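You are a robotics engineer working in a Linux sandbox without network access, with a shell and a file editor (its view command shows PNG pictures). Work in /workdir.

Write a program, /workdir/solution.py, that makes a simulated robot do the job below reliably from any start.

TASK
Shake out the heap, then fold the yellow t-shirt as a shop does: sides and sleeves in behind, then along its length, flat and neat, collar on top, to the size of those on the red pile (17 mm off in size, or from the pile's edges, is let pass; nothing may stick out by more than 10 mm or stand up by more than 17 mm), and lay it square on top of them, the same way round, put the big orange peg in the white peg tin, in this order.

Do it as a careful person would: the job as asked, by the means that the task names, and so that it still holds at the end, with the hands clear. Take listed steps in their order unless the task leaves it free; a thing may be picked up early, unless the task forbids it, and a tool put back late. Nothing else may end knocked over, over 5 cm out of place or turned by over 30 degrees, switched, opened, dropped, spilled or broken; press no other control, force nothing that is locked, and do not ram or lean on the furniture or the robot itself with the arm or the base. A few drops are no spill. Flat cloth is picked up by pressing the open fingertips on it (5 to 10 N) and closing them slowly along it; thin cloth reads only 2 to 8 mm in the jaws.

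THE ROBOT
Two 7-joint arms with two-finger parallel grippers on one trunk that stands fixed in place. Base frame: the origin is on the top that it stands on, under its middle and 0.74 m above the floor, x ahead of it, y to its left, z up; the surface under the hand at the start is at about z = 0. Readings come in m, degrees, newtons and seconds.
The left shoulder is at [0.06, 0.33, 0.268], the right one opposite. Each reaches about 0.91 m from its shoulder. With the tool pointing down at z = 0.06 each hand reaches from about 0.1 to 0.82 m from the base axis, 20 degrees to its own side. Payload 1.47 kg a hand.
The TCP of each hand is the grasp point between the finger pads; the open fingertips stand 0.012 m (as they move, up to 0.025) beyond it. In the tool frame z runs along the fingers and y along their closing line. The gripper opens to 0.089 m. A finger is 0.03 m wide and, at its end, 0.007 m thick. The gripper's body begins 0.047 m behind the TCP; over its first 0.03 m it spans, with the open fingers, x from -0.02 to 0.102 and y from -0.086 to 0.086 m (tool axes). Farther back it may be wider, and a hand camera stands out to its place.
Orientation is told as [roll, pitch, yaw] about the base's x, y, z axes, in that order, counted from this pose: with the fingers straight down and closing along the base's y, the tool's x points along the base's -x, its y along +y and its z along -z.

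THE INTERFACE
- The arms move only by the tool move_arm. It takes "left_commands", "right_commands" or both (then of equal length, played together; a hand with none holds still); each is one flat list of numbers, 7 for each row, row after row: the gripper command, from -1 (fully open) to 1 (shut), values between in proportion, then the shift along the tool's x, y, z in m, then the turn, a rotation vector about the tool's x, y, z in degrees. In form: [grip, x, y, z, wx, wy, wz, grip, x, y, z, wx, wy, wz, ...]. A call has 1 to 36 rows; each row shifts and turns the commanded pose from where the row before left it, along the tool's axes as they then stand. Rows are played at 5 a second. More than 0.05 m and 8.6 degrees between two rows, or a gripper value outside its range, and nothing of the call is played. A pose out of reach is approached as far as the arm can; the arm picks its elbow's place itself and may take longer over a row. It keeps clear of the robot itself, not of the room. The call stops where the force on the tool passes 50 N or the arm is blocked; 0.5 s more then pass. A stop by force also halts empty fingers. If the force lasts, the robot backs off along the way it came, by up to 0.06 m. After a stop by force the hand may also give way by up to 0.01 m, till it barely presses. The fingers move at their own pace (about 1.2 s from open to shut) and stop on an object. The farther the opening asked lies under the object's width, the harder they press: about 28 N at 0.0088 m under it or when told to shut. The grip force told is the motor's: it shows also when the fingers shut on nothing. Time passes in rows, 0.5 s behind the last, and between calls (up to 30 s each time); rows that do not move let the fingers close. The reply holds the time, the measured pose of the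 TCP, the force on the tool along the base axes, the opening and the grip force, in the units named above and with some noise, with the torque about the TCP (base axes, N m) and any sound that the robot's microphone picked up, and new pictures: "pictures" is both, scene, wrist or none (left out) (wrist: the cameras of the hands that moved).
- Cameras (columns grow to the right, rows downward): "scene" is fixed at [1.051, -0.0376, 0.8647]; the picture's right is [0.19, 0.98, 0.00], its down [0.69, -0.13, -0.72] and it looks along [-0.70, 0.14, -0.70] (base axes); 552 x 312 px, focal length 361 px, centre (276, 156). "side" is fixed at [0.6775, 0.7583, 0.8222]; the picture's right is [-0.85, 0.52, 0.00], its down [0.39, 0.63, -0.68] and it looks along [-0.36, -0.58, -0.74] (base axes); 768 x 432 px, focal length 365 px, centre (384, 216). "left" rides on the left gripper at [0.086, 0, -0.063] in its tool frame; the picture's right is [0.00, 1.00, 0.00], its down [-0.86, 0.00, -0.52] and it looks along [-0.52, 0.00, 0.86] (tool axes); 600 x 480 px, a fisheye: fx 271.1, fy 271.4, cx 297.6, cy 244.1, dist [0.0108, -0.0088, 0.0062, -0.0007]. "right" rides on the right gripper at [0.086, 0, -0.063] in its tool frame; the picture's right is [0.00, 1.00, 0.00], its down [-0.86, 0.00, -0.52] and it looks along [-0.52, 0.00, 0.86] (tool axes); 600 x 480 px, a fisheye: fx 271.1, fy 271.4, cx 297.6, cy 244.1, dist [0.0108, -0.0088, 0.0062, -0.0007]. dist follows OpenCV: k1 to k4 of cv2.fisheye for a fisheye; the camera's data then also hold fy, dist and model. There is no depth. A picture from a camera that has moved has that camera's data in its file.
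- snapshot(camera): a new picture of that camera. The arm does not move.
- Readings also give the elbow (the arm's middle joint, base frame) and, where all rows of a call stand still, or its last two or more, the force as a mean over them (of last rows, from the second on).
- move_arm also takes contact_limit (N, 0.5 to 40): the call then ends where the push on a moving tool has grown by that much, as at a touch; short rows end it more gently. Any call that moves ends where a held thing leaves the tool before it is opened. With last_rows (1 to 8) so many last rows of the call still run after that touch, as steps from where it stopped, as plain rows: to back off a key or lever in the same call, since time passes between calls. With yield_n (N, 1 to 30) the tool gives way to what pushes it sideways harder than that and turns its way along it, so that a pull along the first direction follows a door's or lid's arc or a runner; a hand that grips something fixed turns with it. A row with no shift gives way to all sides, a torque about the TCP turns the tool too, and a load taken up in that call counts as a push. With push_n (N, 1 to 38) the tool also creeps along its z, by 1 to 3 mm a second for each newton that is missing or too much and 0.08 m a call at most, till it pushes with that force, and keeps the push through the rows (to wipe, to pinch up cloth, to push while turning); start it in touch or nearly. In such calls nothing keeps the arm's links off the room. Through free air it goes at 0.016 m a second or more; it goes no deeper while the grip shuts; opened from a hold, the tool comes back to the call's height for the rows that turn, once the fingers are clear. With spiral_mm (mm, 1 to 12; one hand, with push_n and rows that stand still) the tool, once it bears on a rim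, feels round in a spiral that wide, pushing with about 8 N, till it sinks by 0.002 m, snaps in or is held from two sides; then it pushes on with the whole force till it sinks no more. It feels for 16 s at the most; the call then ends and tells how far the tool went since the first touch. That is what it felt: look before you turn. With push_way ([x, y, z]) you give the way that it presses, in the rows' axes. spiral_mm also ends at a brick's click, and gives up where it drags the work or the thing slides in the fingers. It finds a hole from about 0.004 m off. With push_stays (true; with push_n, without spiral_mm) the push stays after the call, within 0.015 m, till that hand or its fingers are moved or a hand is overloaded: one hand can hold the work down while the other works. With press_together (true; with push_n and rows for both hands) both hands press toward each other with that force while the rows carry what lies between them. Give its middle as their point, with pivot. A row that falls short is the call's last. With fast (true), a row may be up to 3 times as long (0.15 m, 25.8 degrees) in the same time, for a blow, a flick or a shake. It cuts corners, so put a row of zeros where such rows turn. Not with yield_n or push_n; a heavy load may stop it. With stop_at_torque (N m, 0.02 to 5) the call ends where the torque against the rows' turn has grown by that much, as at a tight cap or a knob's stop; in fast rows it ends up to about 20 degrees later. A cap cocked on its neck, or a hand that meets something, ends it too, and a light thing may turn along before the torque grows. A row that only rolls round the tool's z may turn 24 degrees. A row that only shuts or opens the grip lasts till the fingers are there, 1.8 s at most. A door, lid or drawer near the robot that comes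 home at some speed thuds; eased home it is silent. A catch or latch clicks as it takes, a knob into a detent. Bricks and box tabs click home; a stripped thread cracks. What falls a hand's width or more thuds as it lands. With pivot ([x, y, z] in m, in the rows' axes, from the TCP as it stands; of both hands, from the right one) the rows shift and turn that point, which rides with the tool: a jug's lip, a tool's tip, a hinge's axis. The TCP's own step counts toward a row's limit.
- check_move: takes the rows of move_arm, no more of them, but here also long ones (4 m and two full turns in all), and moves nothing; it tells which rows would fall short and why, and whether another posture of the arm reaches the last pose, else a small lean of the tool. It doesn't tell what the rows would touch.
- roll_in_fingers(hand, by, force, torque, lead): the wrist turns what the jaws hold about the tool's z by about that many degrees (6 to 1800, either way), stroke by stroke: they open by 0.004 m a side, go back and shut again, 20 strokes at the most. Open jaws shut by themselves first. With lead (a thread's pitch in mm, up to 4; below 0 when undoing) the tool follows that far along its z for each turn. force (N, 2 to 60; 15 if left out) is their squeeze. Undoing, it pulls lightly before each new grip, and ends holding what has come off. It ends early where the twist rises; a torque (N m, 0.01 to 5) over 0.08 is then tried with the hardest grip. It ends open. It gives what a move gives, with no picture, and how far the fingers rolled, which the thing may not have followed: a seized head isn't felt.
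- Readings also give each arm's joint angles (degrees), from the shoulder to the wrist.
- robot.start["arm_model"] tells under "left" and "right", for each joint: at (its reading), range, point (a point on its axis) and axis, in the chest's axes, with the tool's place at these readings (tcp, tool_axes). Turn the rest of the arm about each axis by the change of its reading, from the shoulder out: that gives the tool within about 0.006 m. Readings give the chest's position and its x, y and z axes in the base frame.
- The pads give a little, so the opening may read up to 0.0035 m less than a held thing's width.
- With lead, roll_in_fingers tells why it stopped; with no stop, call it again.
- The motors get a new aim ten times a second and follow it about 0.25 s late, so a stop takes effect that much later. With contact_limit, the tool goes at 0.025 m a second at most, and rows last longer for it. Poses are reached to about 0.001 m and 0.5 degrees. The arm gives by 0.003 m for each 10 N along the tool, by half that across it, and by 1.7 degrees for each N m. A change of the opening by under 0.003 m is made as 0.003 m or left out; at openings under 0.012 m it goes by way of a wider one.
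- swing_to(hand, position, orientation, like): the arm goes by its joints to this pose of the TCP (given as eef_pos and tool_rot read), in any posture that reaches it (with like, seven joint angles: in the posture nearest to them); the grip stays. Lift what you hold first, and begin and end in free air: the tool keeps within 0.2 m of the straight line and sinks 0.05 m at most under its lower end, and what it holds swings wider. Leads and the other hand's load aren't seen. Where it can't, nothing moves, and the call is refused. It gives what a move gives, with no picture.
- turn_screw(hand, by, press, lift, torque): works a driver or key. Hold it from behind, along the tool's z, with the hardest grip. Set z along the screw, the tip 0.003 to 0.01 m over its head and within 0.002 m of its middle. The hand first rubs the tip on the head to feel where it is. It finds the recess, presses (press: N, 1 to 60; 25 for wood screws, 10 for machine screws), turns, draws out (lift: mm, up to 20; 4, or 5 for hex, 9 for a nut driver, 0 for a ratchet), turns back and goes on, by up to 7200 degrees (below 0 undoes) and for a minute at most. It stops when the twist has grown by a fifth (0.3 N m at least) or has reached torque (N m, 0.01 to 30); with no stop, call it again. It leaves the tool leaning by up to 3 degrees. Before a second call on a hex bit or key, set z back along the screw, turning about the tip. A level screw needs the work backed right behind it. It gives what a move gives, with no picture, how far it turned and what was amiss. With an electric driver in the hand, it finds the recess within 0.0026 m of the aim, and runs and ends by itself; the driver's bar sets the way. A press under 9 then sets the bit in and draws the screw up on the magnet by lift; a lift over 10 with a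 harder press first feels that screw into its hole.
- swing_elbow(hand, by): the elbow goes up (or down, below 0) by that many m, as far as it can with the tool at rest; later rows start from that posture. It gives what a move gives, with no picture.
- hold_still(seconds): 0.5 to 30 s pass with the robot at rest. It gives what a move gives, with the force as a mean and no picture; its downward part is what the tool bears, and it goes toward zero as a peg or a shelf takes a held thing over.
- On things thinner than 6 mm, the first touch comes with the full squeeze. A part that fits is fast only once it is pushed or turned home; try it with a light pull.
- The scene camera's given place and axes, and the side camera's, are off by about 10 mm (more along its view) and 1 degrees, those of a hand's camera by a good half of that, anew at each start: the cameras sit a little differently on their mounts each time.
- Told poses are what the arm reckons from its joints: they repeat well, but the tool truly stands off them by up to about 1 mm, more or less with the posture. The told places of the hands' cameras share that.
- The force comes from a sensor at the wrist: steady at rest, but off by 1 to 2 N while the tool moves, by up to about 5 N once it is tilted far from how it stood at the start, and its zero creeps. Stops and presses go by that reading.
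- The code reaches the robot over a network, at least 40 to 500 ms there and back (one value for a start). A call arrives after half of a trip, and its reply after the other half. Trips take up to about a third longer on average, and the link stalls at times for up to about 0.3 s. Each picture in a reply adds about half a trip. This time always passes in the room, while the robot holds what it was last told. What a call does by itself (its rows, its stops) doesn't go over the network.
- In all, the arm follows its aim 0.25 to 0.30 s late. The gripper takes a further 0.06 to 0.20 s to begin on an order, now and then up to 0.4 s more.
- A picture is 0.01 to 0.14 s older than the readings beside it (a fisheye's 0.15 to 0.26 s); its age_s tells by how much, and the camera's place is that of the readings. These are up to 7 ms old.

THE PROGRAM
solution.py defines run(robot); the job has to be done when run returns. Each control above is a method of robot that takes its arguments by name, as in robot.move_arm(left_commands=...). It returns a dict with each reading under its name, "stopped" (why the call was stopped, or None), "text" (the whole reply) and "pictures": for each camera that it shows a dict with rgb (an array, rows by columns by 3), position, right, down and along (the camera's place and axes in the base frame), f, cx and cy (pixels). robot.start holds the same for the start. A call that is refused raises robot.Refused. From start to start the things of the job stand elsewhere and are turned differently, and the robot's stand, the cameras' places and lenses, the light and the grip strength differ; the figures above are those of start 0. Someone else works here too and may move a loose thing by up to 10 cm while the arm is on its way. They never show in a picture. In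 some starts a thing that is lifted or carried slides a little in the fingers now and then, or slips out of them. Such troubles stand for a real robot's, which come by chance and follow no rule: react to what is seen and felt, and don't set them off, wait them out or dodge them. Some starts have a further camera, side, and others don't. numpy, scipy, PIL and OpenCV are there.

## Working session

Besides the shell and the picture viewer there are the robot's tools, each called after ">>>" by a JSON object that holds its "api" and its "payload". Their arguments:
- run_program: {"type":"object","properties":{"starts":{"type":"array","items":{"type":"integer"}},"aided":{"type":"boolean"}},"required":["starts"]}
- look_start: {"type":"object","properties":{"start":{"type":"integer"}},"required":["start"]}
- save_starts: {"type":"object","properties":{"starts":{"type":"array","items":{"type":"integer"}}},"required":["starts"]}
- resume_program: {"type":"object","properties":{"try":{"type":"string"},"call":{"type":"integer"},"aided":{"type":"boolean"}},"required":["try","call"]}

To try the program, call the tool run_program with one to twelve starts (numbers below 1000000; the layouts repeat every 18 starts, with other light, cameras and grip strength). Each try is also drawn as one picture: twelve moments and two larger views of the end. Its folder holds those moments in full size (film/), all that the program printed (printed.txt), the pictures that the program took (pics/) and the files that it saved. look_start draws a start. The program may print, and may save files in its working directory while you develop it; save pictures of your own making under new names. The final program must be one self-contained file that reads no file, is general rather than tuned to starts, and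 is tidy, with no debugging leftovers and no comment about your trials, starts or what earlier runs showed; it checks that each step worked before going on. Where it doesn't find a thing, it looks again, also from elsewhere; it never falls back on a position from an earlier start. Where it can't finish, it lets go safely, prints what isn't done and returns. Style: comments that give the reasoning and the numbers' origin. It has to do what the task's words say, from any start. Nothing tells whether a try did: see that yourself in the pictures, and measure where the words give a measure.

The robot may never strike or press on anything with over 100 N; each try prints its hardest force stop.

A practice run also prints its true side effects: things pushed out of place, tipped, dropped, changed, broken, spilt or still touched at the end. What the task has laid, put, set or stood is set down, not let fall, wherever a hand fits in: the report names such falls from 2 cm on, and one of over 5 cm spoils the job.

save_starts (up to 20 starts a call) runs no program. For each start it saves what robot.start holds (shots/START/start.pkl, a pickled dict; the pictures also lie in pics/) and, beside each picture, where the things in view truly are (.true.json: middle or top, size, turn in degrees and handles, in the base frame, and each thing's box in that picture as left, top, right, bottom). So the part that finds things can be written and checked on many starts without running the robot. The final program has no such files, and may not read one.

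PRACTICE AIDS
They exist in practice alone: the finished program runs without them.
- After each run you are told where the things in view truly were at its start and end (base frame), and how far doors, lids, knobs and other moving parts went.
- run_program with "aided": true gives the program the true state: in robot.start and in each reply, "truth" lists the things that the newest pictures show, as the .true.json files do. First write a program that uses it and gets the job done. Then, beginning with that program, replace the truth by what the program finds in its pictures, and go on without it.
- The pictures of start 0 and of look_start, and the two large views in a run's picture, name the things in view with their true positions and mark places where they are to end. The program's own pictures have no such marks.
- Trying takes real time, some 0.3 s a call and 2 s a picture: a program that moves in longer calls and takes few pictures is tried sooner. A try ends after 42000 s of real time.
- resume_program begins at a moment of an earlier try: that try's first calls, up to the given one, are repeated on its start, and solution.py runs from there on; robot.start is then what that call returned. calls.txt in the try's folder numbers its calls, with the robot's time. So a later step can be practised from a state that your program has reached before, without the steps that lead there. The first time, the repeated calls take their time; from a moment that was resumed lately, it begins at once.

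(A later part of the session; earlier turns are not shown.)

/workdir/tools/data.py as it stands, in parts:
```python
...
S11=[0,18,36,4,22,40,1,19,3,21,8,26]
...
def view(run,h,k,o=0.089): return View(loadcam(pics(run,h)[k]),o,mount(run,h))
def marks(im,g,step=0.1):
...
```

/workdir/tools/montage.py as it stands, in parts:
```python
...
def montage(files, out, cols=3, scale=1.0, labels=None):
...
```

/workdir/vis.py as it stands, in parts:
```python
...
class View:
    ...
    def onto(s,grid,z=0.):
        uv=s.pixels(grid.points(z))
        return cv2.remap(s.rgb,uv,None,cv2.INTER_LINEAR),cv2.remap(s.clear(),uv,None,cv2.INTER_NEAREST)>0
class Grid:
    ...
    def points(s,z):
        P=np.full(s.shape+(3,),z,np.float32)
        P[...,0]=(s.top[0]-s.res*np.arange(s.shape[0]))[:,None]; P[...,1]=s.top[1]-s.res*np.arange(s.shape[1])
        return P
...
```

```bash
cd /workdir && cat base.py && cat vis.py
```

```text
import numpy as np, time, os, re, json
from scipy.spatial.transform import Rotation as Rot
np.set_printoptions(precision=3,suppress=True,linewidth=200)
R0=np.diag([-1.,1.,-1.])
HANDS=('left','right'); SIDE={'left':1,'right':-1}
def rpy(r=0,p=0,y=0): return Rot.from_euler('xyz',[r,p,y],degrees=True).as_matrix()@R0
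def to_rpy(R): return Rot.from_matrix(R@R0).as_euler('xyz',degrees=True)
def unit(v): v=np.asarray(v,float); return v/np.linalg.norm(v)
def frame(z,x):
    z=unit(z); x=np.asarray(x,float); x=unit(x-z*(x@z)); return np.column_stack([x,np.cross(z,x),z])
def hdir(a): a=np.radians(a); return np.array([np.cos(a),np.sin(a),0.])
def tool(cam,lean=0,toward=None):
    """camera side at azimuth cam; fingers lean by `lean` toward azimuth `toward`"""
    R=frame([0,0,-1],hdir(cam))
    if lean: R=Rot.from_rotvec(np.cross([0,0,-1],hdir(toward))*np.radians(lean)).as_matrix()@R
    return R
def rodr(a,t):
    K=np.array([[0,-a[2],a[1]],[a[2],0,-a[0]],[-a[1],a[0],0]]); return np.eye(3)+np.sin(t)*K+(1-np.cos(t))*K@K
class Kin:
    def __init__(s,m,chest):
        s.at=np.radians(m['at']); s.pt=np.array(m['point'])+chest; s.ax=np.array([unit(a) for a in m['axis']])
        s.tcp=np.array(m['tcp'])+chest; s.R=np.array(m['tool_axes']).T; s.R=Rot.from_matrix(s.R).as_matrix()
        s.lim=np.radians(m['range'])
    def fk(s,q):
        R=np.eye(3); t=np.zeros(3); P=[];A=[]
        for i in range(7):
            P.append(R@s.pt[i]+t); A.append(R@s.ax[i])
            Ri=rodr(s.ax[i],q[i]-s.at[i]); t=t+R@(s.pt[i]-Ri@s.pt[i]); R=R@Ri
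        return R@s.tcp+t,R@s.R,np.array(P),np.array(A)
    def ik(s,p,R,q,it=60,pref=None):
        q=np.array(q,float)
        for k in range(it):
            x,Rc,P,A=s.fk(q)
            e=np.r_[p-x,0.3*Rot.from_matrix(R@Rc.T).as_rotvec()]
            if np.linalg.norm(e)<2e-4 and (pref is None or k>it//2): break
            J=np.vstack([np.cross(A,x-P).T,0.3*A.T])
            Ji=J.T@np.linalg.inv(J@J.T+1e-4*np.eye(6)); dq=Ji@e
            if pref is not None and k<it//2: dq+=0.3*(np.eye(7)-Ji@J)@(pref(q)-q)
            dq*=min(1,0.3/np.abs(dq).max())
            q=np.clip(q+dq,s.lim[:,0]+0.03,s.lim[:,1]-0.03)
        return q,np.linalg.norm(e)
    def posture(s,p,R):
        d=p-s.pt[0]; az=np.arctan2(d[1],d[0])*s.ax[0][2]
        best=None
        for j7 in (0,2,-2):
            q,e=s.ik(p,R,[az,0,0,1.9,0,1.3,j7],pref=lambda q:np.r_[q[0],q[1],0,q[3],q[4]*0.5,q[5],q[6]*0.8])
            c=e*100+abs(q[2])*0.3+abs(q[4])*0.1+abs(q[6])*0.05
            if best is None or c<best[0]: best=(c,q,e)
        return best[1],best[2]
class Track:
    def __init__(s,p,R,g): s.p=[np.array(p,float)]; s.R=[R]; s.g=[g]
    def need(s,p,R,step,turn):
        p=s.p[-1] if p is None else np.array(p,float); R=s.R[-1] if R is None else R
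        return int(np.ceil(max(np.linalg.norm(p-s.p[-1])/step,np.degrees(Rot.from_matrix(s.R[-1].T@R).magnitude())/turn)-1e-6))
    def to(s,p=None,R=None,g=None,n=1,step=0.048,turn=8.4):
        p,R=s.ease(p,R)
        n=max(n,s.need(p,R,step,turn))
        p0,Ra,g0=s.p[-1],s.R[-1],s.g[-1]
        p=p0 if p is None else np.array(p,float); R=Ra if R is None else R; g=g0 if g is None else g
        w=Rot.from_matrix(Ra.T@R).as_rotvec()
        for i in range(1,n+1):
            s.p.append(p0+(p-p0)*i/n); s.R.append(Ra@Rot.from_rotvec(w*i/n).as_matrix()); s.g.append(g0+(g-g0)*i/n)
        return s
    def ease(s,p,R):
        if p is None and R is None: return p,R
        p=s.p[-1] if p is None else np.array(p,float); R=s.R[-1] if R is None else R
        tp=p+R[:,2]*0.0245; ax=unit(np.cross([0,0,-1],(p-SHOULDER[s.h])*[1,1,0]))
        for k in range(45):
            e=stretch(s.h,p,R)
            if 0.11<e<0.638: break
            R=Rot.from_rotvec(ax*np.radians(1 if e>0.3 else -1)).as_matrix()@R; p=tp-R[:,2]*0.0245
        return p,R
    def by(s,d,**k): return s.to(s.p[-1]+d,**k)
    def wait(s,n): return s.to(n=n) if n>0 else s
    def __len__(s): return len(s.p)-1
    def rows(s,a,b):
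        out=[]
        for i in range(a,b):
            out+=[s.g[i+1],*(s.R[i].T@(s.p[i+1]-s.p[i])),*np.degrees(Rot.from_matrix(s.R[i].T@s.R[i+1]).as_rotvec())]
        return [float(v) for v in out]
def both(a,b,pa=None,pb=None,Ra=None,Rb=None,g=None,n=1,step=0.048,turn=8.4):
    m=max(len(a),len(b)); a.wait(m-len(a)); b.wait(m-len(b))
    pa,Ra=a.ease(pa,Ra); pb,Rb=b.ease(pb,Rb); n=max(n,a.need(pa,Ra,step,turn),b.need(pb,Rb,step,turn))
    a.to(pa,Ra,g,n,step,turn); b.to(pb,Rb,g,n,step,turn)
def G(opening): return float(np.clip(1-2*opening/0.089,-1,1))
class Bot:
    def __init__(s,robot,model=None):
        s.r=robot; s.last=robot.start; s.grip={h:(1 if robot.start[h+'_opening']<0.03 and robot.start[h+'_grip_force']>5 else G(robot.start[h+'_opening'])) for h in HANDS}
        import pickle
        st=robot.start if 'arm_model' in robot.start else pickle.load(open('/workdir/shots/0/start.pkl','rb'))
        s.kin={h:Kin(st['arm_model'][h],np.array(st['chest position'])) for h in HANDS}
        s.n=0; s.T={}; s.see(s.last); s.t0=time.time()
        m=re.search(r'start(\d+)',os.getcwd()); s.start=int(m.group(1)) if m else -1
    def see(s,L):
        T=L.get('truth',[])
        if isinstance(T,dict): T=T.get('things',T)
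        for t in T[::-1]: s.T[t['name']+('_top' if 'top' in t else '')]=t
    def pos(s,h): return np.array(s.last[h+'_eef_pos'],float)
    def rot(s,h): return rpy(*s.last[h+'_tool_rot'])
    def track(s,h): t=Track(s.pos(h),s.rot(h),s.grip[h]); t.h=h; return t
    def do(s,name,hs,**k):
        t=time.time(); c=s.last['clock']; L=getattr(s.r,name)(**k); s.last={**s.last,**L}; s.n+=1; s.see(L); L=s.last
        print('#%d %s t=%.1f (+%.1f) real %.0f'%(s.n,name,L['clock'],L['clock']-c,time.time()-t),L['stopped'] or '')
        for h in hs: print('     ',h[0],L[h+'_eef_pos'],L[h+'_tool_rot'],'F',L[h+'_ft_force'],'o',L[h+'_opening'],'q',np.round(L[h+'_joint angles']).astype(int).tolist())
        for l in L['text'].split('\n'):
            if not re.match(r'(clock|left_|right_|chest|(left|right) joints allow)',l) and l.strip(): print('      >',l[:300])
        return L
    def play(s,*tr,pictures='none',**kw):
        N=max(len(t) for t in tr)
        for t in tr: t.wait(N-len(t))
        K=int(np.ceil(N/np.ceil(N/kw.pop('most',28))))
        for a in range(0,N,K):
            b=min(N,a+K)
            L=s.do('move_arm',[t.h for t in tr],pictures=pictures if b==N else 'none',**{t.h+'_commands':t.rows(a,b) for t in tr},**kw)
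            for t in tr: s.grip[t.h]=t.g[b]
            if L['stopped']: break
        for t in tr:
            e=np.linalg.norm(s.pos(t.h)-t.p[-1])
            if e>0.006: print('      !! %s off by %.3f, wanted'%(t.h,e),t.p[-1])
        if pictures!='none': s.tell()
        return L
    def swing(s,h,p,R):
        p=np.array(p,float); q,e=s.kin[h].posture(p,R)
        print('  swing',h,np.degrees(q).round(),round(e,4))
        return s.do('swing_to',[h],hand=h,position=p.tolist(),orientation=to_rpy(R).tolist(),like=np.degrees(q).tolist())
    def snap(s,c):
        L=s.do('snapshot',[],camera=c); s.tell(); return L['pictures'][c]
    def tell(s):
        t=s.T.get('yellow t-shirt')
        if t: print('      Y corners',t['corners'],'\n      Y own',t['own_corners'],'neck',t['neck'],'c',t['centre'],'top',t['top_z'],'open',t['lies_open'])
    def own(s): return np.array(s.T['yellow t-shirt']['own_corners'])
def tipext(o):
    y=0.0355-(0.089-o)/2
    return 0.012+np.sqrt(0.055**2-y*y)-0.042
SHOULDER={h:np.array([0.06,0.33*SIDE[h],0.268]) for h in HANDS}
def stretch(h,p,R):
    q=np.asarray(p)-0.27*R[:,2]-SHOULDER[h]; a=q@R[:,2]
    return np.hypot(np.linalg.norm(q-a*R[:,2])-0.076,a)
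def wrist_turn(h,p,R):
    q=np.asarray(p)-0.27*R[:,2]-SHOULDER[h]; q=q-(q@R[:,2])*R[:,2]
    return np.degrees(np.arctan2(q@R[:,1],q@R[:,0])*SIDE[h])
import numpy as np, cv2
from scipy.spatial.transform import Rotation as Rot
from scipy import ndimage, optimize
UP=np.array([0,0,1.])
CAM_AT=np.array([0.086,0,-0.063]); CAM_AXES=Rot.from_matrix(np.array([[0,1,0],[-0.856,0,-0.517],[-0.517,0,0.856]]).T).as_matrix()
class View:
    def __init__(s,pic,opening=0.089,mount=np.zeros(6)):
        s.pic=pic; s.rgb=pic['rgb']; s.opening=opening
        told=np.array([pic['right'],pic['down'],pic['along']],float).T
        s.at=np.array(pic['position'],float)+told@mount[:3]
        s.axes=told@Rot.from_rotvec(mount[3:]).as_matrix()
        s._clear=None
    def lens(s,c):
        r=np.hypot(c[...,0],c[...,1])+1e-9; th=np.arctan2(r,c[...,2]); k=s.pic['dist']; t=th*th
        g=np.where(th<1.4,th*(1+t*(k[0]+t*(k[1]+t*(k[2]+t*k[3]))))/r,1e3)
        return np.stack([s.pic['cx']+s.pic['f']*c[...,0]*g,s.pic['cy']+s.pic['fy']*c[...,1]*g],-1).astype(np.float32)
    def pixels(s,P): return s.lens((P-s.at.astype(P.dtype))@s.axes.astype(P.dtype))
    def clear(s):
        if s._clear is None:
            m=np.zeros(s.rgb.shape[:2],np.uint8); cv2.circle(m,(int(s.pic['cx']),int(s.pic['cy'])),285,1,-1); m[405:]=0
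            for side in (1,-1):
                y=s.opening/2
                box=[(x,side*(y+dy),z) for x in (-0.022,0.022) for dy,z in ((-0.008,0.031-0.014*(y>0.035)),(0.014,0.031-0.014*(y>0.035)),(-0.008,-0.035),(0.04,-0.035),(0.06,-0.06))]
                cv2.fillConvexPoly(m,cv2.convexHull(s.lens((np.array(box)-CAM_AT)@CAM_AXES).astype(np.int32)),0)
            s._clear=m
        return s._clear
    def onto(s,grid,z=0.):
        uv=s.pixels(grid.points(z))
        return cv2.remap(s.rgb,uv,None,cv2.INTER_LINEAR),cv2.remap(s.clear(),uv,None,cv2.INTER_NEAREST)>0
class Grid:
    def __init__(s,centre,half,res):
        s.res=res; s.top=np.array(centre[:2],float)+half; s.shape=tuple(int(2*h/res) for h in np.broadcast_to(half,2))
    def points(s,z):
        P=np.full(s.shape+(3,),z,np.float32)
        P[...,0]=(s.top[0]-s.res*np.arange(s.shape[0]))[:,None]; P[...,1]=s.top[1]-s.res*np.arange(s.shape[1])
        return P
    def xy(s,cr): return s.top-s.res*np.asarray(cr,float)[...,::-1]
    def cr(s,xy): return ((s.top-np.asarray(xy)[...,:2])/s.res)[...,::-1]
def hsv(rgb):
    c=cv2.cvtColor(cv2.GaussianBlur(rgb,(0,0),0.7).astype(np.float32)/255,cv2.COLOR_RGB2HSV); return c[...,0],c[...,1],c[...,2]
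def disc(r): return cv2.getStructuringElement(cv2.MORPH_ELLIPSE,(2*r+1,2*r+1))
def morph(m,op,r): return cv2.morphologyEx(m.astype(np.uint8),op,disc(r))>0
def calibrate(views,centre,verbose=False):
    grid=Grid(centre,np.array([0.30,0.36]),0.002); P=grid.points(0.)
    mount=np.zeros(6)
    for blur,step in ((4,3),(4,3),(2.5,2),(1.5,2),(1.0,1)):
        I,OK,J=[],[],[]
        for v in views:
            v=View(v.pic,v.opening,mount); rgb,ok=v.onto(grid); h,sat,val=hsv(rgb)
            ok&=morph(morph((h>70)&(h<170),cv2.MORPH_CLOSE,3),cv2.MORPH_ERODE,3)
            g=np.log(rgb[...,1].astype(np.float32)+12); w=ok.astype(np.float32)
            sm=lambda a,b:cv2.GaussianBlur(a*w,(0,0),b)/(cv2.GaussianBlur(w,(0,0),b)+1e-6)
            g=sm(g,blur)-sm(g,2.5*blur); g=g/np.sqrt(sm(g*g,5*blur)+0.01**2)
            ok=morph(ok,cv2.MORPH_ERODE,int(blur)+1)
            gx,gy=[-a[::step,::step]/grid.res for a in np.gradient(g)]
            ray=P[::step,::step]-v.at.astype(np.float32); ok=ok[::step,::step]&(np.linalg.norm(ray,axis=-1)<2.0*v.at[2])
            n=np.stack([gx,gy,-(gx*ray[...,0]+gy*ray[...,1])/ray[...,2]],-1)
            I.append(g[::step,::step]); OK.append(ok); J.append(np.concatenate([n@v.axes,np.cross(ray,n)@v.axes],-1))
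        A=[];b=[]
        for i in range(len(views)):
            for j in range(i):
                k=OK[i]&OK[j]; A.append(J[i][k]-J[j][k]); b.append(I[i][k]-I[j][k])
        A=np.concatenate(A); b=np.concatenate(b); w=1/(1+(b/0.8)**2)
        H=(A.T*w)@A; prior=np.diag([1/0.006**2]*3+[1/0.01**2]*3)*20
        d=np.linalg.solve(H+prior,1.5*(A.T*w)@b-prior@mount); mount=mount+d
        if verbose: print(blur,len(b),b.std().round(2),(mount[:3]*1000).round(1),np.degrees(mount[3:]).round(2))
    return mount
def yellow(rgb):
    h,s,v=hsv(rgb); return (h>29)&(h<64)&(s>0.24)&(v>0.1)
```

```bash
cd /workdir && cat exp/e011.py && ls tools exp runs view | head -150
```

```text
import sys,os,contextlib,traceback,pickle
sys.path.insert(0,'/workdir')
from base import *
UP=np.array([0,0,1.]); TIP=0.0245
def azim(d): return np.degrees(np.arctan2(d[1],d[0]))
def flat(p): return np.array([p[0],p[1],0.])
def camfor(d,mid): return (azim(d)+90-mid+90)%180-90+mid
def tip(t,p,R=None,**k):
    R=t.R[-1] if R is None else R
    return t.to(np.array(p)-R[:,2]*TIP,R,**k)
def tipof(t): return t.p[-1]+t.R[-1][:,2]*TIP
def sync(*ts):
    m=max(len(t) for t in ts)
    for t in ts: t.wait(m-len(t))
def pinch(items,o=0.036,inside=0.024,up=0.08,z=0.0):
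    """items: (track, edge point, inward dir, cam)"""
    for t,p,d,cam in items:
        c=flat(p)+d*(inside-o/2); t.to(c+UP*up,tool(cam),g=G(o))
    sync(*[i[0] for i in items])
    for t,p,d,cam in items:
        c=flat(p)+d*(inside-o/2)
        t.to(c+UP*(0.04+z),step=0.045).to(c+UP*(tipext(o)+z),n=1).wait(1)
        n=int(round(o/0.012))
        for k in range(n): t.to(c+d*o*0.4*(k+1)/n+UP*(z+tipext(max(0.02,o*(1-k/n)))),g=None if k else 1)
        t.wait(1)
    sync(*[i[0] for i in items])
def release(items,o=0.03,up=0.07):
    for t,d in items:
        t.to(g=G(o)); t.by(d*0.012+UP*0.004); t.by(d*0.012+UP*0.016); t.by(UP*up)
def arc(items,lean=0,zend=0.012,hf=0.75):
    """items: (track, end tip position, cam)"""
    L=max(np.linalg.norm(flat(e-tipof(t))) for t,e,c in items); n=max(5,int(np.ceil(L*1.35/0.036)))
    for t,e,cam in items:
        a=flat(tipof(t)); e=flat(e); l=np.linalg.norm(e-a)/2
        for k in range(1,n+1):
            f=np.pi*k/n; s=0.5*(k/n+(1-np.cos(f))/2)
            h=hf*l*np.sqrt(max(0,1-(2*s-1)**2))*0.5+hf*l*(1-abs(2*s-1))*0.6
            tip(t,a+(e-a)*s+UP*(h+zend*s+0.004*(s<1)),tool(cam,lean*k/n,azim(a-e)),step=0.05,turn=8.6)
    sync(*[i[0] for i in items])
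def run(robot):
    t0=time.time()
    with open('log.txt','w',buffering=1) as f, contextlib.redirect_stdout(f):
        try: job(robot)
        except Exception: traceback.print_exc(file=f); print(traceback.format_exc()[-300:],file=sys.stderr)
    print('real',int(time.time()-t0))
STARTS=[0,18,36,4,22,40,1,19,3,21,8,26]
def job(robot):
    b=Bot(robot); v=STARTS.index(b.start)
    side=['cuff','two','bottom','two','cuff','bottom','cuff','bottom','cuff','bottom','two','two'][v]
    length=['F3','F3','F3','F1','F1','F1','F1','F3','F3','F1','F3','F1'][v]
    lean=[0,30,30,0,30,0,30,0,30,30,0,30][v]
    print('VAR',side,length,lean)
    def tr(): return b.track('left'),b.track('right')
    b.swing('right',[0.36,-0.28,0.30],tool(-140,10,-140)); b.swing('left',[0.36,0.28,0.30],tool(140,10,140))
    for cam,z,le,dx,dy in ((140,0.30,10,0,0),(90,0.30,20,0,0),(0,0.30,20,-0.04,0),(-80,0.24,10,0,0.0),(45,0.20,15,0.05,-0.08)):
        l,r=tr(); both(l,r,[0.36+dx,0.28+dy,z],[0.36+dx,-0.28-dy,z],tool(cam,le,cam),tool(-cam,le,-cam)); l.wait(2); b.play(l,r,pictures='wrist')
    T=b.T; peg=np.array(T['big orange peg']['centre']); yc=np.clip(0,peg[1]+0.29,peg[1]+0.40); xe=T['teal swim shorts']['centre'][0]+0.135
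    # peg
    a=T['big orange peg']['yaw']; cam=(a+90)%180-90
    r=b.track('right').to(flat(peg)+UP*0.15,tool(cam,10,cam),g=G(0.045)).wait(2); b.play(r,pictures='wrist')
    peg=np.array(b.T['big orange peg']['centre'])
    r=b.track('right').to(flat(peg)+UP*0.06,tool(cam)).to(flat(peg)+UP*0.028,n=2).wait(1).to(g=G(0.008)).wait(1).by(UP*0.12); b.play(r,pictures='wrist')
    tin=flat(b.T['white peg tin']['centre'])
    r=b.track('right').to(tin+UP*0.14).wait(2); b.play(r,pictures='wrist')
    tin=flat(b.T['white peg tin']['centre'])
    r=b.track('right').to(tin+UP*0.09); b.play(r)
    r=b.track('right').to(tin+UP*0.030,n=3); b.play(r,contact_limit=4)
    r=b.track('right').to(g=G(0.028)).by(UP*0.12).wait(2); b.play(r,pictures='wrist')
    r=b.track('right').to([0.33,yc-0.45,0.30],tool(-90),g=-1); b.play(r)
    # first grasp
    own=b.own(); c=np.array(b.T['yellow t-shirt']['centre'])
    l=b.track('left').to(flat(c)+[-0.10,-0.08,0.22],tool(100,15,100)).wait(2); b.play(l,pictures='wrist')
    own=b.own(); c=np.array(b.T['yellow t-shirt']['centre'])
    d=unit(flat(c-own[2])); d=hdir(azim(d)+45); print('d',azim(d))
    l=b.track('left'); pinch([(l,own[2]+unit(flat(c-own[2]))*0.01,d,camfor(d,100))],o=0.05,inside=0.035,up=0.17)
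    l.by([-0.03,0,0.25]); b.play(l)
    ys=yc-0.20
    l=b.track('left').to([0.44,yc+0.08,0.56],tool(70,25,-35)).to([0.40,ys,0.54],tool(60,35,-50)).wait(3)
    b.play(l)
    l,r=tr(); l.to([0.40,ys+0.03,0.44],tool(60,25,-50)).to([0.41,ys+0.25,0.22],tool(80)).to([0.42,ys+0.43,0.11],tool(90)).wait(2)
    r.wait(len(l)-9).to([0.40,ys-0.03,0.22],tool(-90,15,-90)).wait(2)
    b.play(l,r,pictures='wrist')
    own=b.own(); d=unit(flat(b.pos('left')-own[3]))
    l,r=tr(); pinch([(r,own[3],d,camfor(d,-20))],o=0.045,inside=0.032); r.by(UP*0.04)
    x0=0.30
    both(l,r,[x0,yc+0.15,0.36],[x0,yc-0.15,0.36],tool(90),tool(-90)); b.play(l,r)
    l,r=tr(); both(l,r,[x0,yc+0.22,0.36],[x0,yc-0.22,0.36]); b.play(l,r,contact_limit=2,pictures='wrist')
    w=(b.pos('left')[1]-b.pos('right')[1])/2-0.01; print('WIDTH',2*w)
    l,r=tr()
    def go(x,z,**k): both(l,r,[x,yc+w,z],[x,yc-w,z],tool(90),tool(-90),**k)
    go(0.24,0.33); go(0.26,0.26); go(0.46,0.07); go(0.52,0.036); l.wait(1); sync(l,r)
    release([(l,hdir(60)),(r,hdir(-60))]); b.play(l,r)
    def look(x,y,z=0.33,tag=''):
        l,r=tr(); both(l,r,[x,y+0.10,z],[x,y-0.10,z],tool(90,12,90),tool(-90,12,-90),g=-1); l.wait(2); print('LOOK',tag); b.play(l,r,pictures='wrist')
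    look(0.38,yc,tag='lay1')
    xh=xe-0.46 if length=='F1' else 0.23
    for attempt in range(2):
        own=b.own(); hl,hr=(own[0],own[1]) if own[0][1]>own[1][1] else (own[1],own[0])
        c=np.array(b.T['yellow t-shirt']['centre']); eu=unit(flat(hl-hr)); ev=np.cross(eu,UP); ev*=np.sign(ev@(c-hl))
        l,r=tr(); pinch([(l,hl-eu*0.018,ev,camfor(ev,90)),(r,hr+eu*0.018,ev,camfor(ev,-90))])
        w=0.120
        go(xh+0.15,0.22); go(xh+0.33,0.44); b.play(l,r)
        l,r=tr(); go(xh+0.36,0.44); l.wait(2); sync(l,r); go(xh+0.33,0.37); go(xh+0.08,0.09); go(xh+0.024,0.034); l.wait(1); sync(l,r)
        release([(l,hdir(180)),(r,hdir(180))]); b.play(l,r)
        look(xh+0.19,yc,tag='lay2')
        if b.T['yellow t-shirt']['lies_open']>0.85: break
    else: return
    own=b.own(); neck=flat(b.T['yellow t-shirt']['neck'])
    for dx,dy,cam in ((0.30,0.0,90),):
        l,r=tr(); both(l,r,neck+[-0.03,-0.04,0.12],[0.3,yc-0.33,0.3],tool(90,25,90),None); l.wait(2); b.play(l,r,pictures='wrist')
    l=b.track('left').to([xh+0.2,yc+0.2,0.15],tool(90)); b.play(l)
    ev=unit(flat(own[0]+own[1])/2-neck); eu=np.cross(ev,UP); eu*=np.sign(eu[1]); Lb=np.linalg.norm(flat(own[0]+own[1])/2-neck)+0.012
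    O=neck-ev*0.012; print('FRAME',O,ev,Lb)
    P=lambda u,v:O+eu*u+ev*v
    U=lambda p:(flat(p)-O)@eu
    tips={1:max(own[2:],key=U),-1:min(own[2:],key=U)}; hems={1:max(own[:2],key=U),-1:min(own[:2],key=U)}
    W=0.0945; AL=0.012
    def sleeve(s):
        f=0.5 if side!='bottom' else 0.8
        return flat(tips[s])+f*(-0.056*s*eu+0.075*ev)
    def target(t,s):
        a=flat(tipof(t)); return a+eu*(s*(2*W+AL)-2*U(a))
    park={'left':[0.36,yc+0.36,0.2],'right':[0.36,yc-0.36,0.2]}
    for s in (1,-1):
        h='left' if s>0 else 'right'; g='right' if s>0 else 'left'
        if side=='two':
            n_,f_=b.track(h),b.track(g); d=-s*eu
            cn=camfor(d,0); cf=camfor(d,0)
            n_.to([xh+0.02,yc+s*0.22,0.14],tool(cn)); f_.to([xh+0.24,yc-s*0.05,0.14],tool(cf)); sync(n_,f_); b.play(n_,f_)
            n_,f_=b.track(h),b.track(g)
            pinch([(n_,flat(hems[s])-ev*0.018,d,cn),(f_,sleeve(s),d,cf)])
            en,ef=target(n_,s),target(f_,s); n_.lean=0
            arc([(n_,en,cn),(f_,ef,cf)],lean=lean*0.5); release([(n_,d),(f_,d)]); b.play(n_,f_)
            look(xh+0.19,yc,tag='side%d'%s)
        else:
            t=b.track(h); o_=b.track(g).to(park[g]); d=-s*eu; cam=camfor(d,0)
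            t.to(sleeve(s)+UP*0.12,tool(cam)); b.play(t,o_)
            t=b.track(h); pinch([(t,sleeve(s),d,cam)]); arc([(t,target(t,s),cam)],lean=lean); release([(t,d)]); b.play(t)
    if side!='two':
        look(xh+0.19,yc,tag='sleeves')
        for s in (1,-1):
            h='left' if s>0 else 'right'; g='right' if s>0 else 'left'
            own=b.own(); hem=max(own[:2],key=lambda p:s*U(p))
            if abs(U(hem))<0.09: continue
            t=b.track(h); o_=b.track(g).to(park[g]); d=-s*eu; cam=camfor(d,0); p=flat(hem)-ev*(0.018 if s>0 else 0.06)
            t.to(p+UP*0.10,tool(cam)); b.play(t,o_)
            t=b.track(h); pinch([(t,p,d,cam)],o=0.03,inside=0.018+hem[2]); arc([(t,target(t,s)+d*0.015,cam)],lean=lean); release([(t,d)]); b.play(t)
        look(xh+0.19,yc,tag='hems')
    l,r=tr(); LF=0.229; AF=0.025
    if length=='F3':
        own=b.own(); vh=np.mean([(flat(p)-O)@ev for p in own[:2]]); d=-ev
        pinch([(l,P(0.07,vh),d,camfor(d,90)),(r,P(-0.07,vh),d,camfor(d,-90))],z=0.001)
        it=[(t,flat(tipof(t))+ev*(2*LF+AF-2*((flat(tipof(t))-O)@ev)),camfor(d,m)) for t,m in ((l,90),(r,-90))]
        arc(it,lean=lean,zend=0.022); release([(l,d),(r,d)]); b.play(l,r)
        look(xh+0.27,yc,0.25,tag='length')
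        e=P(0,LF); din=-ev; trail=-1
    else:
        d=ev
        pinch([(l,P(0.07,0.012),d,camfor(d,90)),(r,P(-0.07,0.012),d,camfor(d,-90))],o=0.045,inside=0.032,z=0.001)
        it=[(t,flat(tipof(t))+ev*(2*LF-AF-2*((flat(tipof(t))-O)@ev)),camfor(d,m)) for t,m in ((l,90),(r,-90))]
        arc(it,lean=lean*0.4,zend=0.016); release([(l,d),(r,d)]); b.play(l,r)
        look(xh+0.10,yc,0.25,tag='length')
        e=P(0,LF-AF); din=ev; trail=1
    cs=np.array(b.T['yellow t-shirt']['corners']); k=np.sort(cs[:,:2]@din[:2])[:2].mean(); print('END',e,e+din*(k-e@din)); e=e+din*(k-e@din)
    pile=[t for t in b.last['truth'] if t['name']=='folded red t-shirt'] or [b.T['folded red t-shirt']]
    pile=max(pile,key=lambda t:t['centre'][2]); pc=flat(pile['centre']); pd=hdir(pile['yaw']+90)
    cam=camfor(din,-90); cam2=cam+(azim(pd*trail)-azim(din))%360
    l,r=tr(); both(l,r,None,park['right']); l.to(e+UP*0.2,tool(0)); b.play(l,r); l,r=tr(); ins=0.04
    pinch([(l,e,din,cam)],o=0.06,inside=ins,up=0.09,z=0.003); b.play(l,r)
    l=b.track('left'); a=flat(tipof(l)); tip(l,a+din*0.02+UP*0.06); tip(l,a+din*0.14+UP*0.22); tip(l,a+din*0.15+UP*0.30)
    r=b.track('right').to([a[0]+0.05*np.sign(din[0]),yc-0.32,0.10],tool(-90,30,90)); b.play(l,r,pictures='wrist')
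    end=pc-pd*(0.1145-ins+0.012); l=b.track('left')
    mid=(cam+cam2)/2
    tip(l,(flat(tipof(l))+end+pd*0.2)/2+UP*0.30,tool(mid)); tip(l,end+pd*0.2+UP*0.30,tool(cam2)); b.play(l)
    l=b.track('left'); le=lean*(np.linalg.norm(end[:2]-[0.06,0.33])>0.24)*0.6
    tip(l,end+pd*0.18+UP*0.24); tip(l,end+pd*0.04+UP*0.10,tool(cam2,le,azim(pd)),step=0.035); tip(l,end+UP*0.062,step=0.025); l.wait(1)
    release([(l,-pd)],o=0.045); b.play(l)
    l=b.track('left').to(pc+UP*0.24-np.cross(UP,pd)*(-0.03),tool(cam2,25,cam2),g=-1).wait(2); print('LOOK final'); b.play(l,pictures='wrist')
    l=b.track('left').to(pc+UP*0.22+pd*0.0,tool(0,25,0),g=-1).wait(2); b.play(l,pictures='wrist')
    l=b.track('left').to(pc+UP*0.10+[0.08,-0.2,0],tool(-90,20,90),g=-1).wait(2); b.play(l,pictures='both')
exp:
e005.py
e011.py
reach.py

runs:
002_start1
003_start0
004_start13
004_start5
004_start7
004_start9
005_start0
005_start1
005_start13
005_start15
005_start2
005_start3
005_start4
005_start5
005_start6
005_start7
005_start8
005_start9
007_start0
008_start1
009_start0
010_start3
011_start0
011_start1
011_start18
011_start19
011_start21
011_start22
011_start26
011_start3
011_start36
011_start4
011_start40
011_start8

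tools:
data.py
geo.py
layouts.py
mock.py
montage.py
stage.py
tv.py

view:
a.png
b.png
left.png
scene.png
side.png
```

```bash
cd /workdir && for f in tools/*.py; do echo "=== $f"; cat $f; done; ls runs/011_start0 runs/011_start0/pics | head -80
```

```text
=== tools/data.py
import sys,time,pickle; sys.path.insert(0,'/workdir/tools'); sys.path.insert(0,'/workdir')
from stage import *; from vis import *; from layouts import lay
np.set_printoptions(precision=3,suppress=True,linewidth=200)
S11=[0,18,36,4,22,40,1,19,3,21,8,26]
def mount(run,h):
    f=f'/workdir/runs/{run}/mount_{h}.npy'
    if not os.path.exists(f):
        np.save(f,calibrate([View(loadcam(p)) for p in pics(run,h)[1:6]],[0.38,0.22 if h=='left' else -0.22]))
    return np.load(f)
def view(run,h,k,o=0.089): return View(loadcam(pics(run,h)[k]),o,mount(run,h))
def marks(im,g,step=0.1):
    im=np.ascontiguousarray(im)
    for x in np.arange(-1,1.5,step):
        for y in np.arange(-1.5,1.5,step):
            c=g.cr([x,y]).round().astype(int)
            if 0<=c[0]<im.shape[1] and 0<=c[1]<im.shape[0]:
                cv2.circle(im,tuple(map(int,c)),1,(255,0,255),-1)
                if c[0]*g.res<step: cv2.putText(im,f'{x:.1f}',(0,int(c[1])+4),0,0.35,(255,255,255),1)
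                if c[1]*g.res<step: cv2.putText(im,f'{y:.1f}',(int(c[0])-10,im.shape[0]-3),0,0.35,(255,255,255),1)
    return im
=== tools/geo.py
import numpy as np, cv2, json, pickle
def project(cam, P):
    P=np.asarray(P,float); d=P-np.asarray(cam['position'])
    x=d@np.asarray(cam['right']); y=d@np.asarray(cam['down']); z=d@np.asarray(cam['along'])
    if cam.get('model')=='fisheye':
        r=np.hypot(x,y); th=np.arctan2(r,z); k=cam['dist']; t2=th*th
        td=th*(1+t2*(k[0]+t2*(k[1]+t2*(k[2]+t2*k[3]))))
        s=td/np.maximum(r,1e-9); s=np.where(th>1.5,1e3,s)
        return np.stack([cam['cx']+cam['f']*x*s,cam['cy']+cam.get('fy',cam['f'])*y*s],-1)
    z=np.where(z>1e-3,z,1e-6)
    return np.stack([cam['cx']+cam['f']*x/z,cam['cy']+cam['f']*y/z],-1)
def topview(cam,x0=-0.15,x1=0.85,y0=-0.9,y1=0.9,res=0.002,z=0.0):
    # picture up = +x, picture left = +y
    xs=np.arange(x1,x0,-res); ys=np.arange(y1,y0,-res)
    X,Y=np.meshgrid(xs,ys,indexing='ij')
    uv=project(cam,np.stack([X,Y,np.full_like(X,z)],-1)).astype(np.float32)
    return cv2.remap(cam['rgb'],uv[...,0],uv[...,1],cv2.INTER_CUBIC)
def grid(im,x1=0.85,y1=0.9,res=0.002,step=0.1):
    im=im.copy(); h,w=im.shape[:2]
    for x in np.arange(-1,1.5,step):
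        r=int(round((x1-x)/res))
        if 0<=r<h: cv2.line(im,(0,r),(8,r),(255,255,255),1); cv2.putText(im,f'{x:.2f}',(8,r+4),0,0.35,(255,255,255),1)
        for y in np.arange(-1.5,1.5,step):
            c=int(round((y1-y)/res))
            if 0<=r<h and 0<=c<w: cv2.circle(im,(c,r),1,(255,0,255),-1)
    for y in np.arange(-1.5,1.5,step):
        c=int(round((y1-y)/res))
        if 0<=c<w: cv2.putText(im,f'{y:.2f}',(c-12,10),0,0.35,(255,255,255),1)
    return im
def loadcam(png):
    c=json.load(open(png[:-4]+'.json')); c['rgb']=cv2.imread(png)[...,::-1].copy(); return c
def save(f,rgb): cv2.imwrite(f,np.ascontiguousarray(rgb[...,::-1]))
=== tools/layouts.py
import json,glob,numpy as np
def layout(s):
    T={}
    for f in sorted(glob.glob(f'/workdir/shots/{s}/pics/*.true.json')):
        for t in json.load(open(f))['things']:
            k=t['name']+('_top' if 'top' in t else '')
            if k=='folded red t-shirt' and t['centre'][2]<0.02: k+='_low'
            T[k]=t
    return T
def lay(s):
    T={}
    for k in (s+36,s+18,s):
        T.update(layout(k))
    return T
=== tools/mock.py
"""kinematic mock: checks row limits and rough reach"""
import sys,pickle,json,os,numpy as np
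sys.path.insert(0,'/workdir'); sys.path.insert(0,'/workdir/tools')
from base import *; from layouts import lay
class Mock:
    class Refused(Exception): pass
    def __init__(s,n,hook=None):
        s.start=pickle.load(open(f'/workdir/shots/{n%18}/start.pkl','rb')); s.T=lay(n%18); s.hook=hook
        s.T.setdefault('teal swim shorts',{'name':'teal swim shorts','centre':[0.595,-0.5,0]})
        s.st={k:v for k,v in s.start.items() if k!='arm_model'}; s.start['truth']=s.truth(); s.n=0; s.j={}
        s.kin={h:Kin(s.start['arm_model'][h],np.array(s.start['chest position'])) for h in HANDS}
        s.q={h:np.radians(s.start[h+'_joint angles']) for h in HANDS}
    def truth(s): return [t for k,t in s.T.items() if not k.endswith('_low')]
    def out(s,dt):
        s.n+=1
        if s.hook: s.hook(s)
        s.st['clock']+=dt; return {**s.st,'text':'','stopped':None,'truth':s.truth()}
    def swing_to(s,hand,position,orientation,like):
        s.st[hand+'_eef_pos']=position; s.st[hand+'_tool_rot']=orientation; s.q[hand]=np.radians(like); s.j[hand]=like[6]; assert abs(like[6]-wrist_turn(hand,position,rpy(*orientation)))<30,(like,wrist_turn(hand,position,rpy(*orientation))); return s.out(5)
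    def move_arm(s,left_commands=None,right_commands=None,fast=False,**k):
        for h,c in (('left',left_commands),('right',right_commands)):
            if c is None: continue
            c=np.array(c).reshape(-1,7); assert 1<=len(c)<=36
            p=np.array(s.st[h+'_eef_pos'],float); R=rpy(*s.st[h+'_tool_rot']); worst=0
            for r in c:
                m=3 if fast else 1
                assert np.linalg.norm(r[1:4])<=0.05*m+1e-9 and np.linalg.norm(r[4:])<=8.6*m+1e-9 and abs(r[0])<=1,r
                p=p+R@r[1:4]; R=R@Rot.from_rotvec(r[4:],degrees=True).as_matrix()
                e=stretch(h,p,R); j=wrist_turn(h,p,R); s.j[h]+=(j-s.j[h]+180)%360-180
                bad=max(e-0.643,0.105-e,(abs(s.j[h])-170)/1000)
                if bad>worst: worst=bad; wp=p,round(e,3),round(s.j[h])
            if worst: print('MOCK call',s.n+1,h,*wp,file=sys.stderr)
            s.st[h+'_eef_pos']=p.round(4).tolist(); s.st[h+'_tool_rot']=to_rpy(R).round(2).tolist(); s.st[h+'_joint angles']=np.degrees(s.q[h]).tolist()
        return s.out(len(left_commands or right_commands)/7*0.2+1)
=== tools/montage.py
import sys, cv2, numpy as np
def montage(files, out, cols=3, scale=1.0, labels=None):
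    ims=[cv2.imread(f) if isinstance(f,str) else f for f in files]
    h=max(i.shape[0] for i in ims); w=max(i.shape[1] for i in ims)
    h=int(h*scale); w=int(w*scale)
    rows=(len(ims)+cols-1)//cols
    M=np.zeros((rows*h,cols*w,3),np.uint8)
    for k,i in enumerate(ims):
        if scale!=1: i=cv2.resize(i,None,fx=scale,fy=scale,interpolation=cv2.INTER_AREA if scale<1 else cv2.INTER_CUBIC)
        i=i[:h,:w].copy()
        lab=labels[k] if labels else (files[k].split('/')[-1] if isinstance(files[k],str) else str(k))
        cv2.putText(i,lab,(3,14),cv2.FONT_HERSHEY_SIMPLEX,0.45,(0,0,0),3);cv2.putText(i,lab,(3,14),cv2.FONT_HERSHEY_SIMPLEX,0.45,(255,255,255),1)
        M[(k//cols)*h:(k//cols)*h+i.shape[0],(k%cols)*w:(k%cols)*w+i.shape[1]]=i
    cv2.imwrite(out,M)
if __name__=='__main__':
    montage(sys.argv[4:],sys.argv[1],int(sys.argv[2]),float(sys.argv[3]))
=== tools/stage.py
import sys,glob,re,os; sys.path.insert(0,'/workdir/tools')
from tv import *
def pics(run,cam): return sorted(glob.glob(f'/workdir/runs/{run}/pics/*_{cam}.png'))
=== tools/tv.py
import sys,glob,os; sys.path.insert(0,'/workdir/tools')
from geo import *; from montage import montage
def tv(png,cx,cy,hx=0.28,hy=0.33,res=0.0014,z=0.005,g=0.1):
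    c=loadcam(png); return grid(topview(c,cx-hx,cx+hx,cy-hy,cy+hy,res,z),cx+hx,cy+hy,res,g)[...,::-1]
runs/011_start0:
calls.txt
film
film.png
log.txt
mount_left.npy
mount_right.npy
pics
printed.txt
solution.py

runs/011_start0/pics:
000_left.json
000_left.png
000_right.json
000_right.png
000_scene.json
000_scene.png
000_side.json
000_side.png
005_left.json
005_left.png
005_right.json
005_right.png
006_left.json
006_left.png
006_right.json
006_right.png
007_left.json
007_left.png
007_right.json
007_right.png
009_left.json
009_left.png
009_right.json
009_right.png
010_left.json
010_left.png
010_right.json
010_right.png
012_right.json
012_right.png
013_right.json
013_right.png
015_right.json
015_right.png
019_right.json
019_right.png
022_left.json
022_left.png
026_left.json
026_left.png
026_right.json
026_right.png
031_left.json
031_left.png
031_right.json
031_right.png
034_left.json
034_left.png
034_right.json
034_right.png
039_left.json
039_left.png
039_right.json
039_right.png
044_left.json
044_left.png
044_right.json
044_right.png
```

View /workdir/start0/pics/000_scene.png

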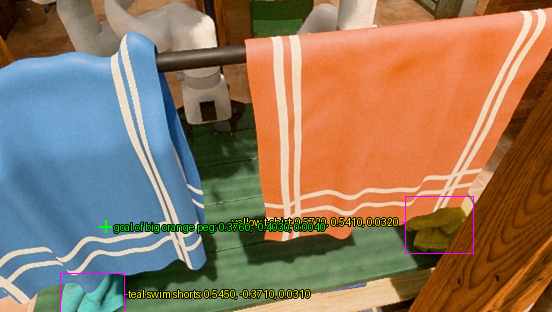

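```bash
cd /workdir && cat start0/pics/000_scene.true.json 2>/dev/null | head -100; ls start0/pics; cat runs/011_start0/printed.txt | tail -40
```

```text
000_left.json
000_left.png
000_right.json
000_right.png
000_scene.json
000_scene.png
000_side.json
000_side.png
real 1619
```

```bash
cd /workdir && cat > /tmp/v1.py <<'E'
import sys; sys.path.insert(0,'/workdir/tools')
from data import *
ims=[];lab=[]
for s in S11:
    run=f'011_start{s}'
    for k in (-3,):
        try:
            vs=[view(run,h,k) for h in ('left','right')]
        except Exception as e: print(s,e); continue
        c=(vs[0].at+vs[1].at)/2
        g=Grid([0.38,c[1]],np.array([0.3,0.32]),0.0016)
        a,oa=vs[0].onto(g,0.004); b,ob=vs[1].onto(g,0.004)
        Y=g.points(0)[...,1]
        im=np.where((((Y>c[1])&oa)|~ob)[...,None],a,b)
        ims.append(marks(im,g)[...,::-1]); lab.append(f'{s} {k}')
montage(ims,'view/a.png',4,1.0,lab)
E
python /tmp/v1.py; python - <<'E'
import json,glob
f=sorted(glob.glob('/workdir/shots/0/pics/*.true.json'))
for x in f:
    for t in json.load(open(x))['things']: print(x[-22:],t)
E
```

```text
ics/000_left.true.json {'name': 'yellow t-shirt', 'centre': [0.572, 0.541, 0.032], 'corners': [[0.634, 0.43, 0.008], [0.676, 0.51, 0.002], [0.489, 0.631, 0.004], [0.466, 0.579, 0.004]], 'top_z': 0.111, 'own_corners': [[0.494, 0.527, 0.001], [0.565, 0.544, 0.001], [0.633, 0.45, 0.001], [0.508, 0.611, 0.001]], 'lies_open': 0.2, 'neck': [0.658, 0.529, 0.005], 'box': [372, 219, 477, 326]}
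ics/000_left.true.json {'name': 'big orange peg', 'centre': [0.241, -0.28, 0.008], 'size': [0.068, 0.018, 0.016], 'yaw': 5.0, 'tilt': 0, 'foot_top_z': [0.0, 0.016], 'box': [6, 110, 38, 159]}
ics/000_left.true.json {'name': 'white peg tin', 'top': [0.376, -0.403, 0.004], 'size': [0.058, 0.058], 'yaw': 172.0}
ics/000_left.true.json {'name': 'folded red t-shirt', 'centre': [0.24, 0.526, 0.031], 'size': [0.189, 0.229, 0.021], 'yaw': -110.0, 'tilt': 0, 'foot_top_z': [0.021, 0.042], 'box': [366, -12, 549, 183]}
ics/000_left.true.json {'name': 'folded red t-shirt', 'centre': [0.236, 0.533, 0.01], 'size': [0.189, 0.229, 0.021], 'yaw': -112.0, 'tilt': 0, 'foot_top_z': [0.0, 0.021], 'box': [375, 32, 457, 163]}
ics/000_left.true.json {'name': 'teal swim shorts', 'centre': [0.545, -0.371, 0.031], 'corners': [[0.602, -0.463, 0.008], [0.656, -0.381, 0.008], [0.534, -0.257, 0.022], [0.444, -0.409, 0.006]], 'top_z': 0.106, 'own_corners': [[0.502, -0.339, 0.001], [0.531, -0.451, 0.001], [0.578, -0.413, 0.004], [0.599, -0.378, 0.001]], 'lies_open': 0.24, 'neck': [0.655, -0.394, 0.02], 'box': [11, 221, 69, 301]}
ics/000_left.true.json {'name': 'white peg tin', 'centre': [0.376, -0.403, 0.03], 'size': [0.09, 0.09, 0.06], 'yaw': -98.0, 'tilt': 0, 'foot_top_z': [0.0, 0.06], 'box': [-13, 178, 27, 229]}
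cs/000_right.true.json {'name': 'yellow t-shirt', 'centre': [0.572, 0.541, 0.032], 'corners': [[0.634, 0.43, 0.008], [0.676, 0.51, 0.002], [0.489, 0.631, 0.004], [0.466, 0.579, 0.004]], 'top_z': 0.111, 'own_corners': [[0.494, 0.527, 0.001], [0.565, 0.544, 0.001], [0.633, 0.45, 0.001], [0.508, 0.611, 0.001]], 'lies_open': 0.2, 'neck': [0.658, 0.529, 0.005], 'box': [512, 223, 592, 321]}
cs/000_right.true.json {'name': 'big orange peg', 'centre': [0.241, -0.28, 0.008], 'size': [0.068, 0.018, 0.016], 'yaw': 5.0, 'tilt': 0, 'foot_top_z': [0.0, 0.016], 'box': [101, 42, 151, 106]}
cs/000_right.true.json {'name': 'white peg tin', 'top': [0.376, -0.403, 0.004], 'size': [0.058, 0.058], 'yaw': 172.0}
cs/000_right.true.json {'name': 'folded red t-shirt', 'centre': [0.24, 0.526, 0.031], 'size': [0.189, 0.229, 0.021], 'yaw': -110.0, 'tilt': 0, 'foot_top_z': [0.021, 0.042], 'box': [551, 80, 605, 190]}
cs/000_right.true.json {'name': 'folded red t-shirt', 'centre': [0.236, 0.533, 0.01], 'size': [0.189, 0.229, 0.021], 'yaw': -112.0, 'tilt': 0, 'foot_top_z': [0.0, 0.021], 'box': [542, 67, 605, 187]}
cs/000_right.true.json {'name': 'teal swim shorts', 'centre': [0.545, -0.371, 0.031], 'corners': [[0.602, -0.463, 0.008], [0.656, -0.381, 0.008], [0.534, -0.257, 0.022], [0.444, -0.409, 0.006]], 'top_z': 0.106, 'own_corners': [[0.502, -0.339, 0.001], [0.531, -0.451, 0.001], [0.578, -0.413, 0.004], [0.599, -0.378, 0.001]], 'lies_open': 0.24, 'neck': [0.655, -0.394, 0.02], 'box': [75, 206, 175, 320]}
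cs/000_right.true.json {'name': 'white peg tin', 'centre': [0.376, -0.403, 0.03], 'size': [0.09, 0.09, 0.06], 'yaw': -98.0, 'tilt': 0, 'foot_top_z': [0.0, 0.06], 'box': [39, 142, 108, 217]}
cs/000_scene.true.json {'name': 'yellow t-shirt', 'centre': [0.572, 0.541, 0.032], 'corners': [[0.634, 0.43, 0.008], [0.676, 0.51, 0.002], [0.489, 0.631, 0.004], [0.466, 0.579, 0.004]], 'top_z': 0.111, 'own_corners': [[0.494, 0.527, 0.001], [0.565, 0.544, 0.001], [0.633, 0.45, 0.001], [0.508, 0.611, 0.001]], 'lies_open': 0.2, 'neck': [0.658, 0.529, 0.005], 'box': [405, 196, 473, 253]}
cs/000_scene.true.json {'name': 'big orange peg', 'centre': [0.241, -0.28, 0.008], 'size': [0.068, 0.018, 0.016], 'yaw': 5.0, 'tilt': 0, 'foot_top_z': [0.0, 0.016]}
cs/000_scene.true.json {'name': 'white peg tin', 'top': [0.376, -0.403, 0.004], 'size': [0.058, 0.058], 'yaw': 172.0}
cs/000_scene.true.json {'name': 'folded red t-shirt', 'centre': [0.24, 0.526, 0.031], 'size': [0.189, 0.229, 0.021], 'yaw': -110.0, 'tilt': 0, 'foot_top_z': [0.021, 0.042]}
cs/000_scene.true.json {'name': 'folded red t-shirt', 'centre': [0.236, 0.533, 0.01], 'size': [0.189, 0.229, 0.021], 'yaw': -112.0, 'tilt': 0, 'foot_top_z': [0.0, 0.021]}
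cs/000_scene.true.json {'name': 'teal swim shorts', 'centre': [0.545, -0.371, 0.031], 'corners': [[0.602, -0.463, 0.008], [0.656, -0.381, 0.008], [0.534, -0.257, 0.022], [0.444, -0.409, 0.006]], 'top_z': 0.106, 'own_corners': [[0.502, -0.339, 0.001], [0.531, -0.451, 0.001], [0.578, -0.413, 0.004], [0.599, -0.378, 0.001]], 'lies_open': 0.24, 'neck': [0.655, -0.394, 0.02], 'box': [60, 273, 124, 312]}
cs/000_scene.true.json {'name': 'white peg tin', 'centre': [0.376, -0.403, 0.03], 'size': [0.09, 0.09, 0.06], 'yaw': -98.0, 'tilt': 0, 'foot_top_z': [0.0, 0.06]}
ics/000_side.true.json {'name': 'yellow t-shirt', 'centre': [0.572, 0.541, 0.032], 'corners': [[0.634, 0.43, 0.008], [0.676, 0.51, 0.002], [0.489, 0.631, 0.004], [0.466, 0.579, 0.004]], 'top_z': 0.111, 'own_corners': [[0.494, 0.527, 0.001], [0.565, 0.544, 0.001], [0.633, 0.45, 0.001], [0.508, 0.611, 0.001]], 'lies_open': 0.2, 'neck': [0.658, 0.529, 0.005], 'box': [323, 352, 436, 432]}
ics/000_side.true.json {'name': 'big orange peg', 'centre': [0.241, -0.28, 0.008], 'size': [0.068, 0.018, 0.016], 'yaw': 5.0, 'tilt': 0, 'foot_top_z': [0.0, 0.016], 'box': [331, 137, 349, 149]}
ics/000_side.true.json {'name': 'white peg tin', 'top': [0.376, -0.403, 0.004], 'size': [0.058, 0.058], 'yaw': 172.0}
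ics/000_side.true.json {'name': 'folded red t-shirt', 'centre': [0.24, 0.526, 0.031], 'size': [0.189, 0.229, 0.021], 'yaw': -110.0, 'tilt': 0, 'foot_top_z': [0.021, 0.042], 'box': [443, 269, 551, 350]}
ics/000_side.true.json {'name': 'folded red t-shirt', 'centre': [0.236, 0.533, 0.01], 'size': [0.189, 0.229, 0.021], 'yaw': -112.0, 'tilt': 0, 'foot_top_z': [0.0, 0.021], 'box': [445, 301, 552, 354]}
ics/000_side.true.json {'name': 'teal swim shorts', 'centre': [0.545, -0.371, 0.031], 'corners': [[0.602, -0.463, 0.008], [0.656, -0.381, 0.008], [0.534, -0.257, 0.022], [0.444, -0.409, 0.006]], 'top_z': 0.106, 'own_corners': [[0.502, -0.339, 0.001], [0.531, -0.451, 0.001], [0.578, -0.413, 0.004], [0.599, -0.378, 0.001]], 'lies_open': 0.24, 'neck': [0.655, -0.394, 0.02], 'box': [217, 134, 281, 177]}
ics/000_side.true.json {'name': 'white peg tin', 'centre': [0.376, -0.403, 0.03], 'size': [0.09, 0.09, 0.06], 'yaw': -98.0, 'tilt': 0, 'foot_top_z': [0.0, 0.06], 'box': [277, 120, 305, 148]}
```

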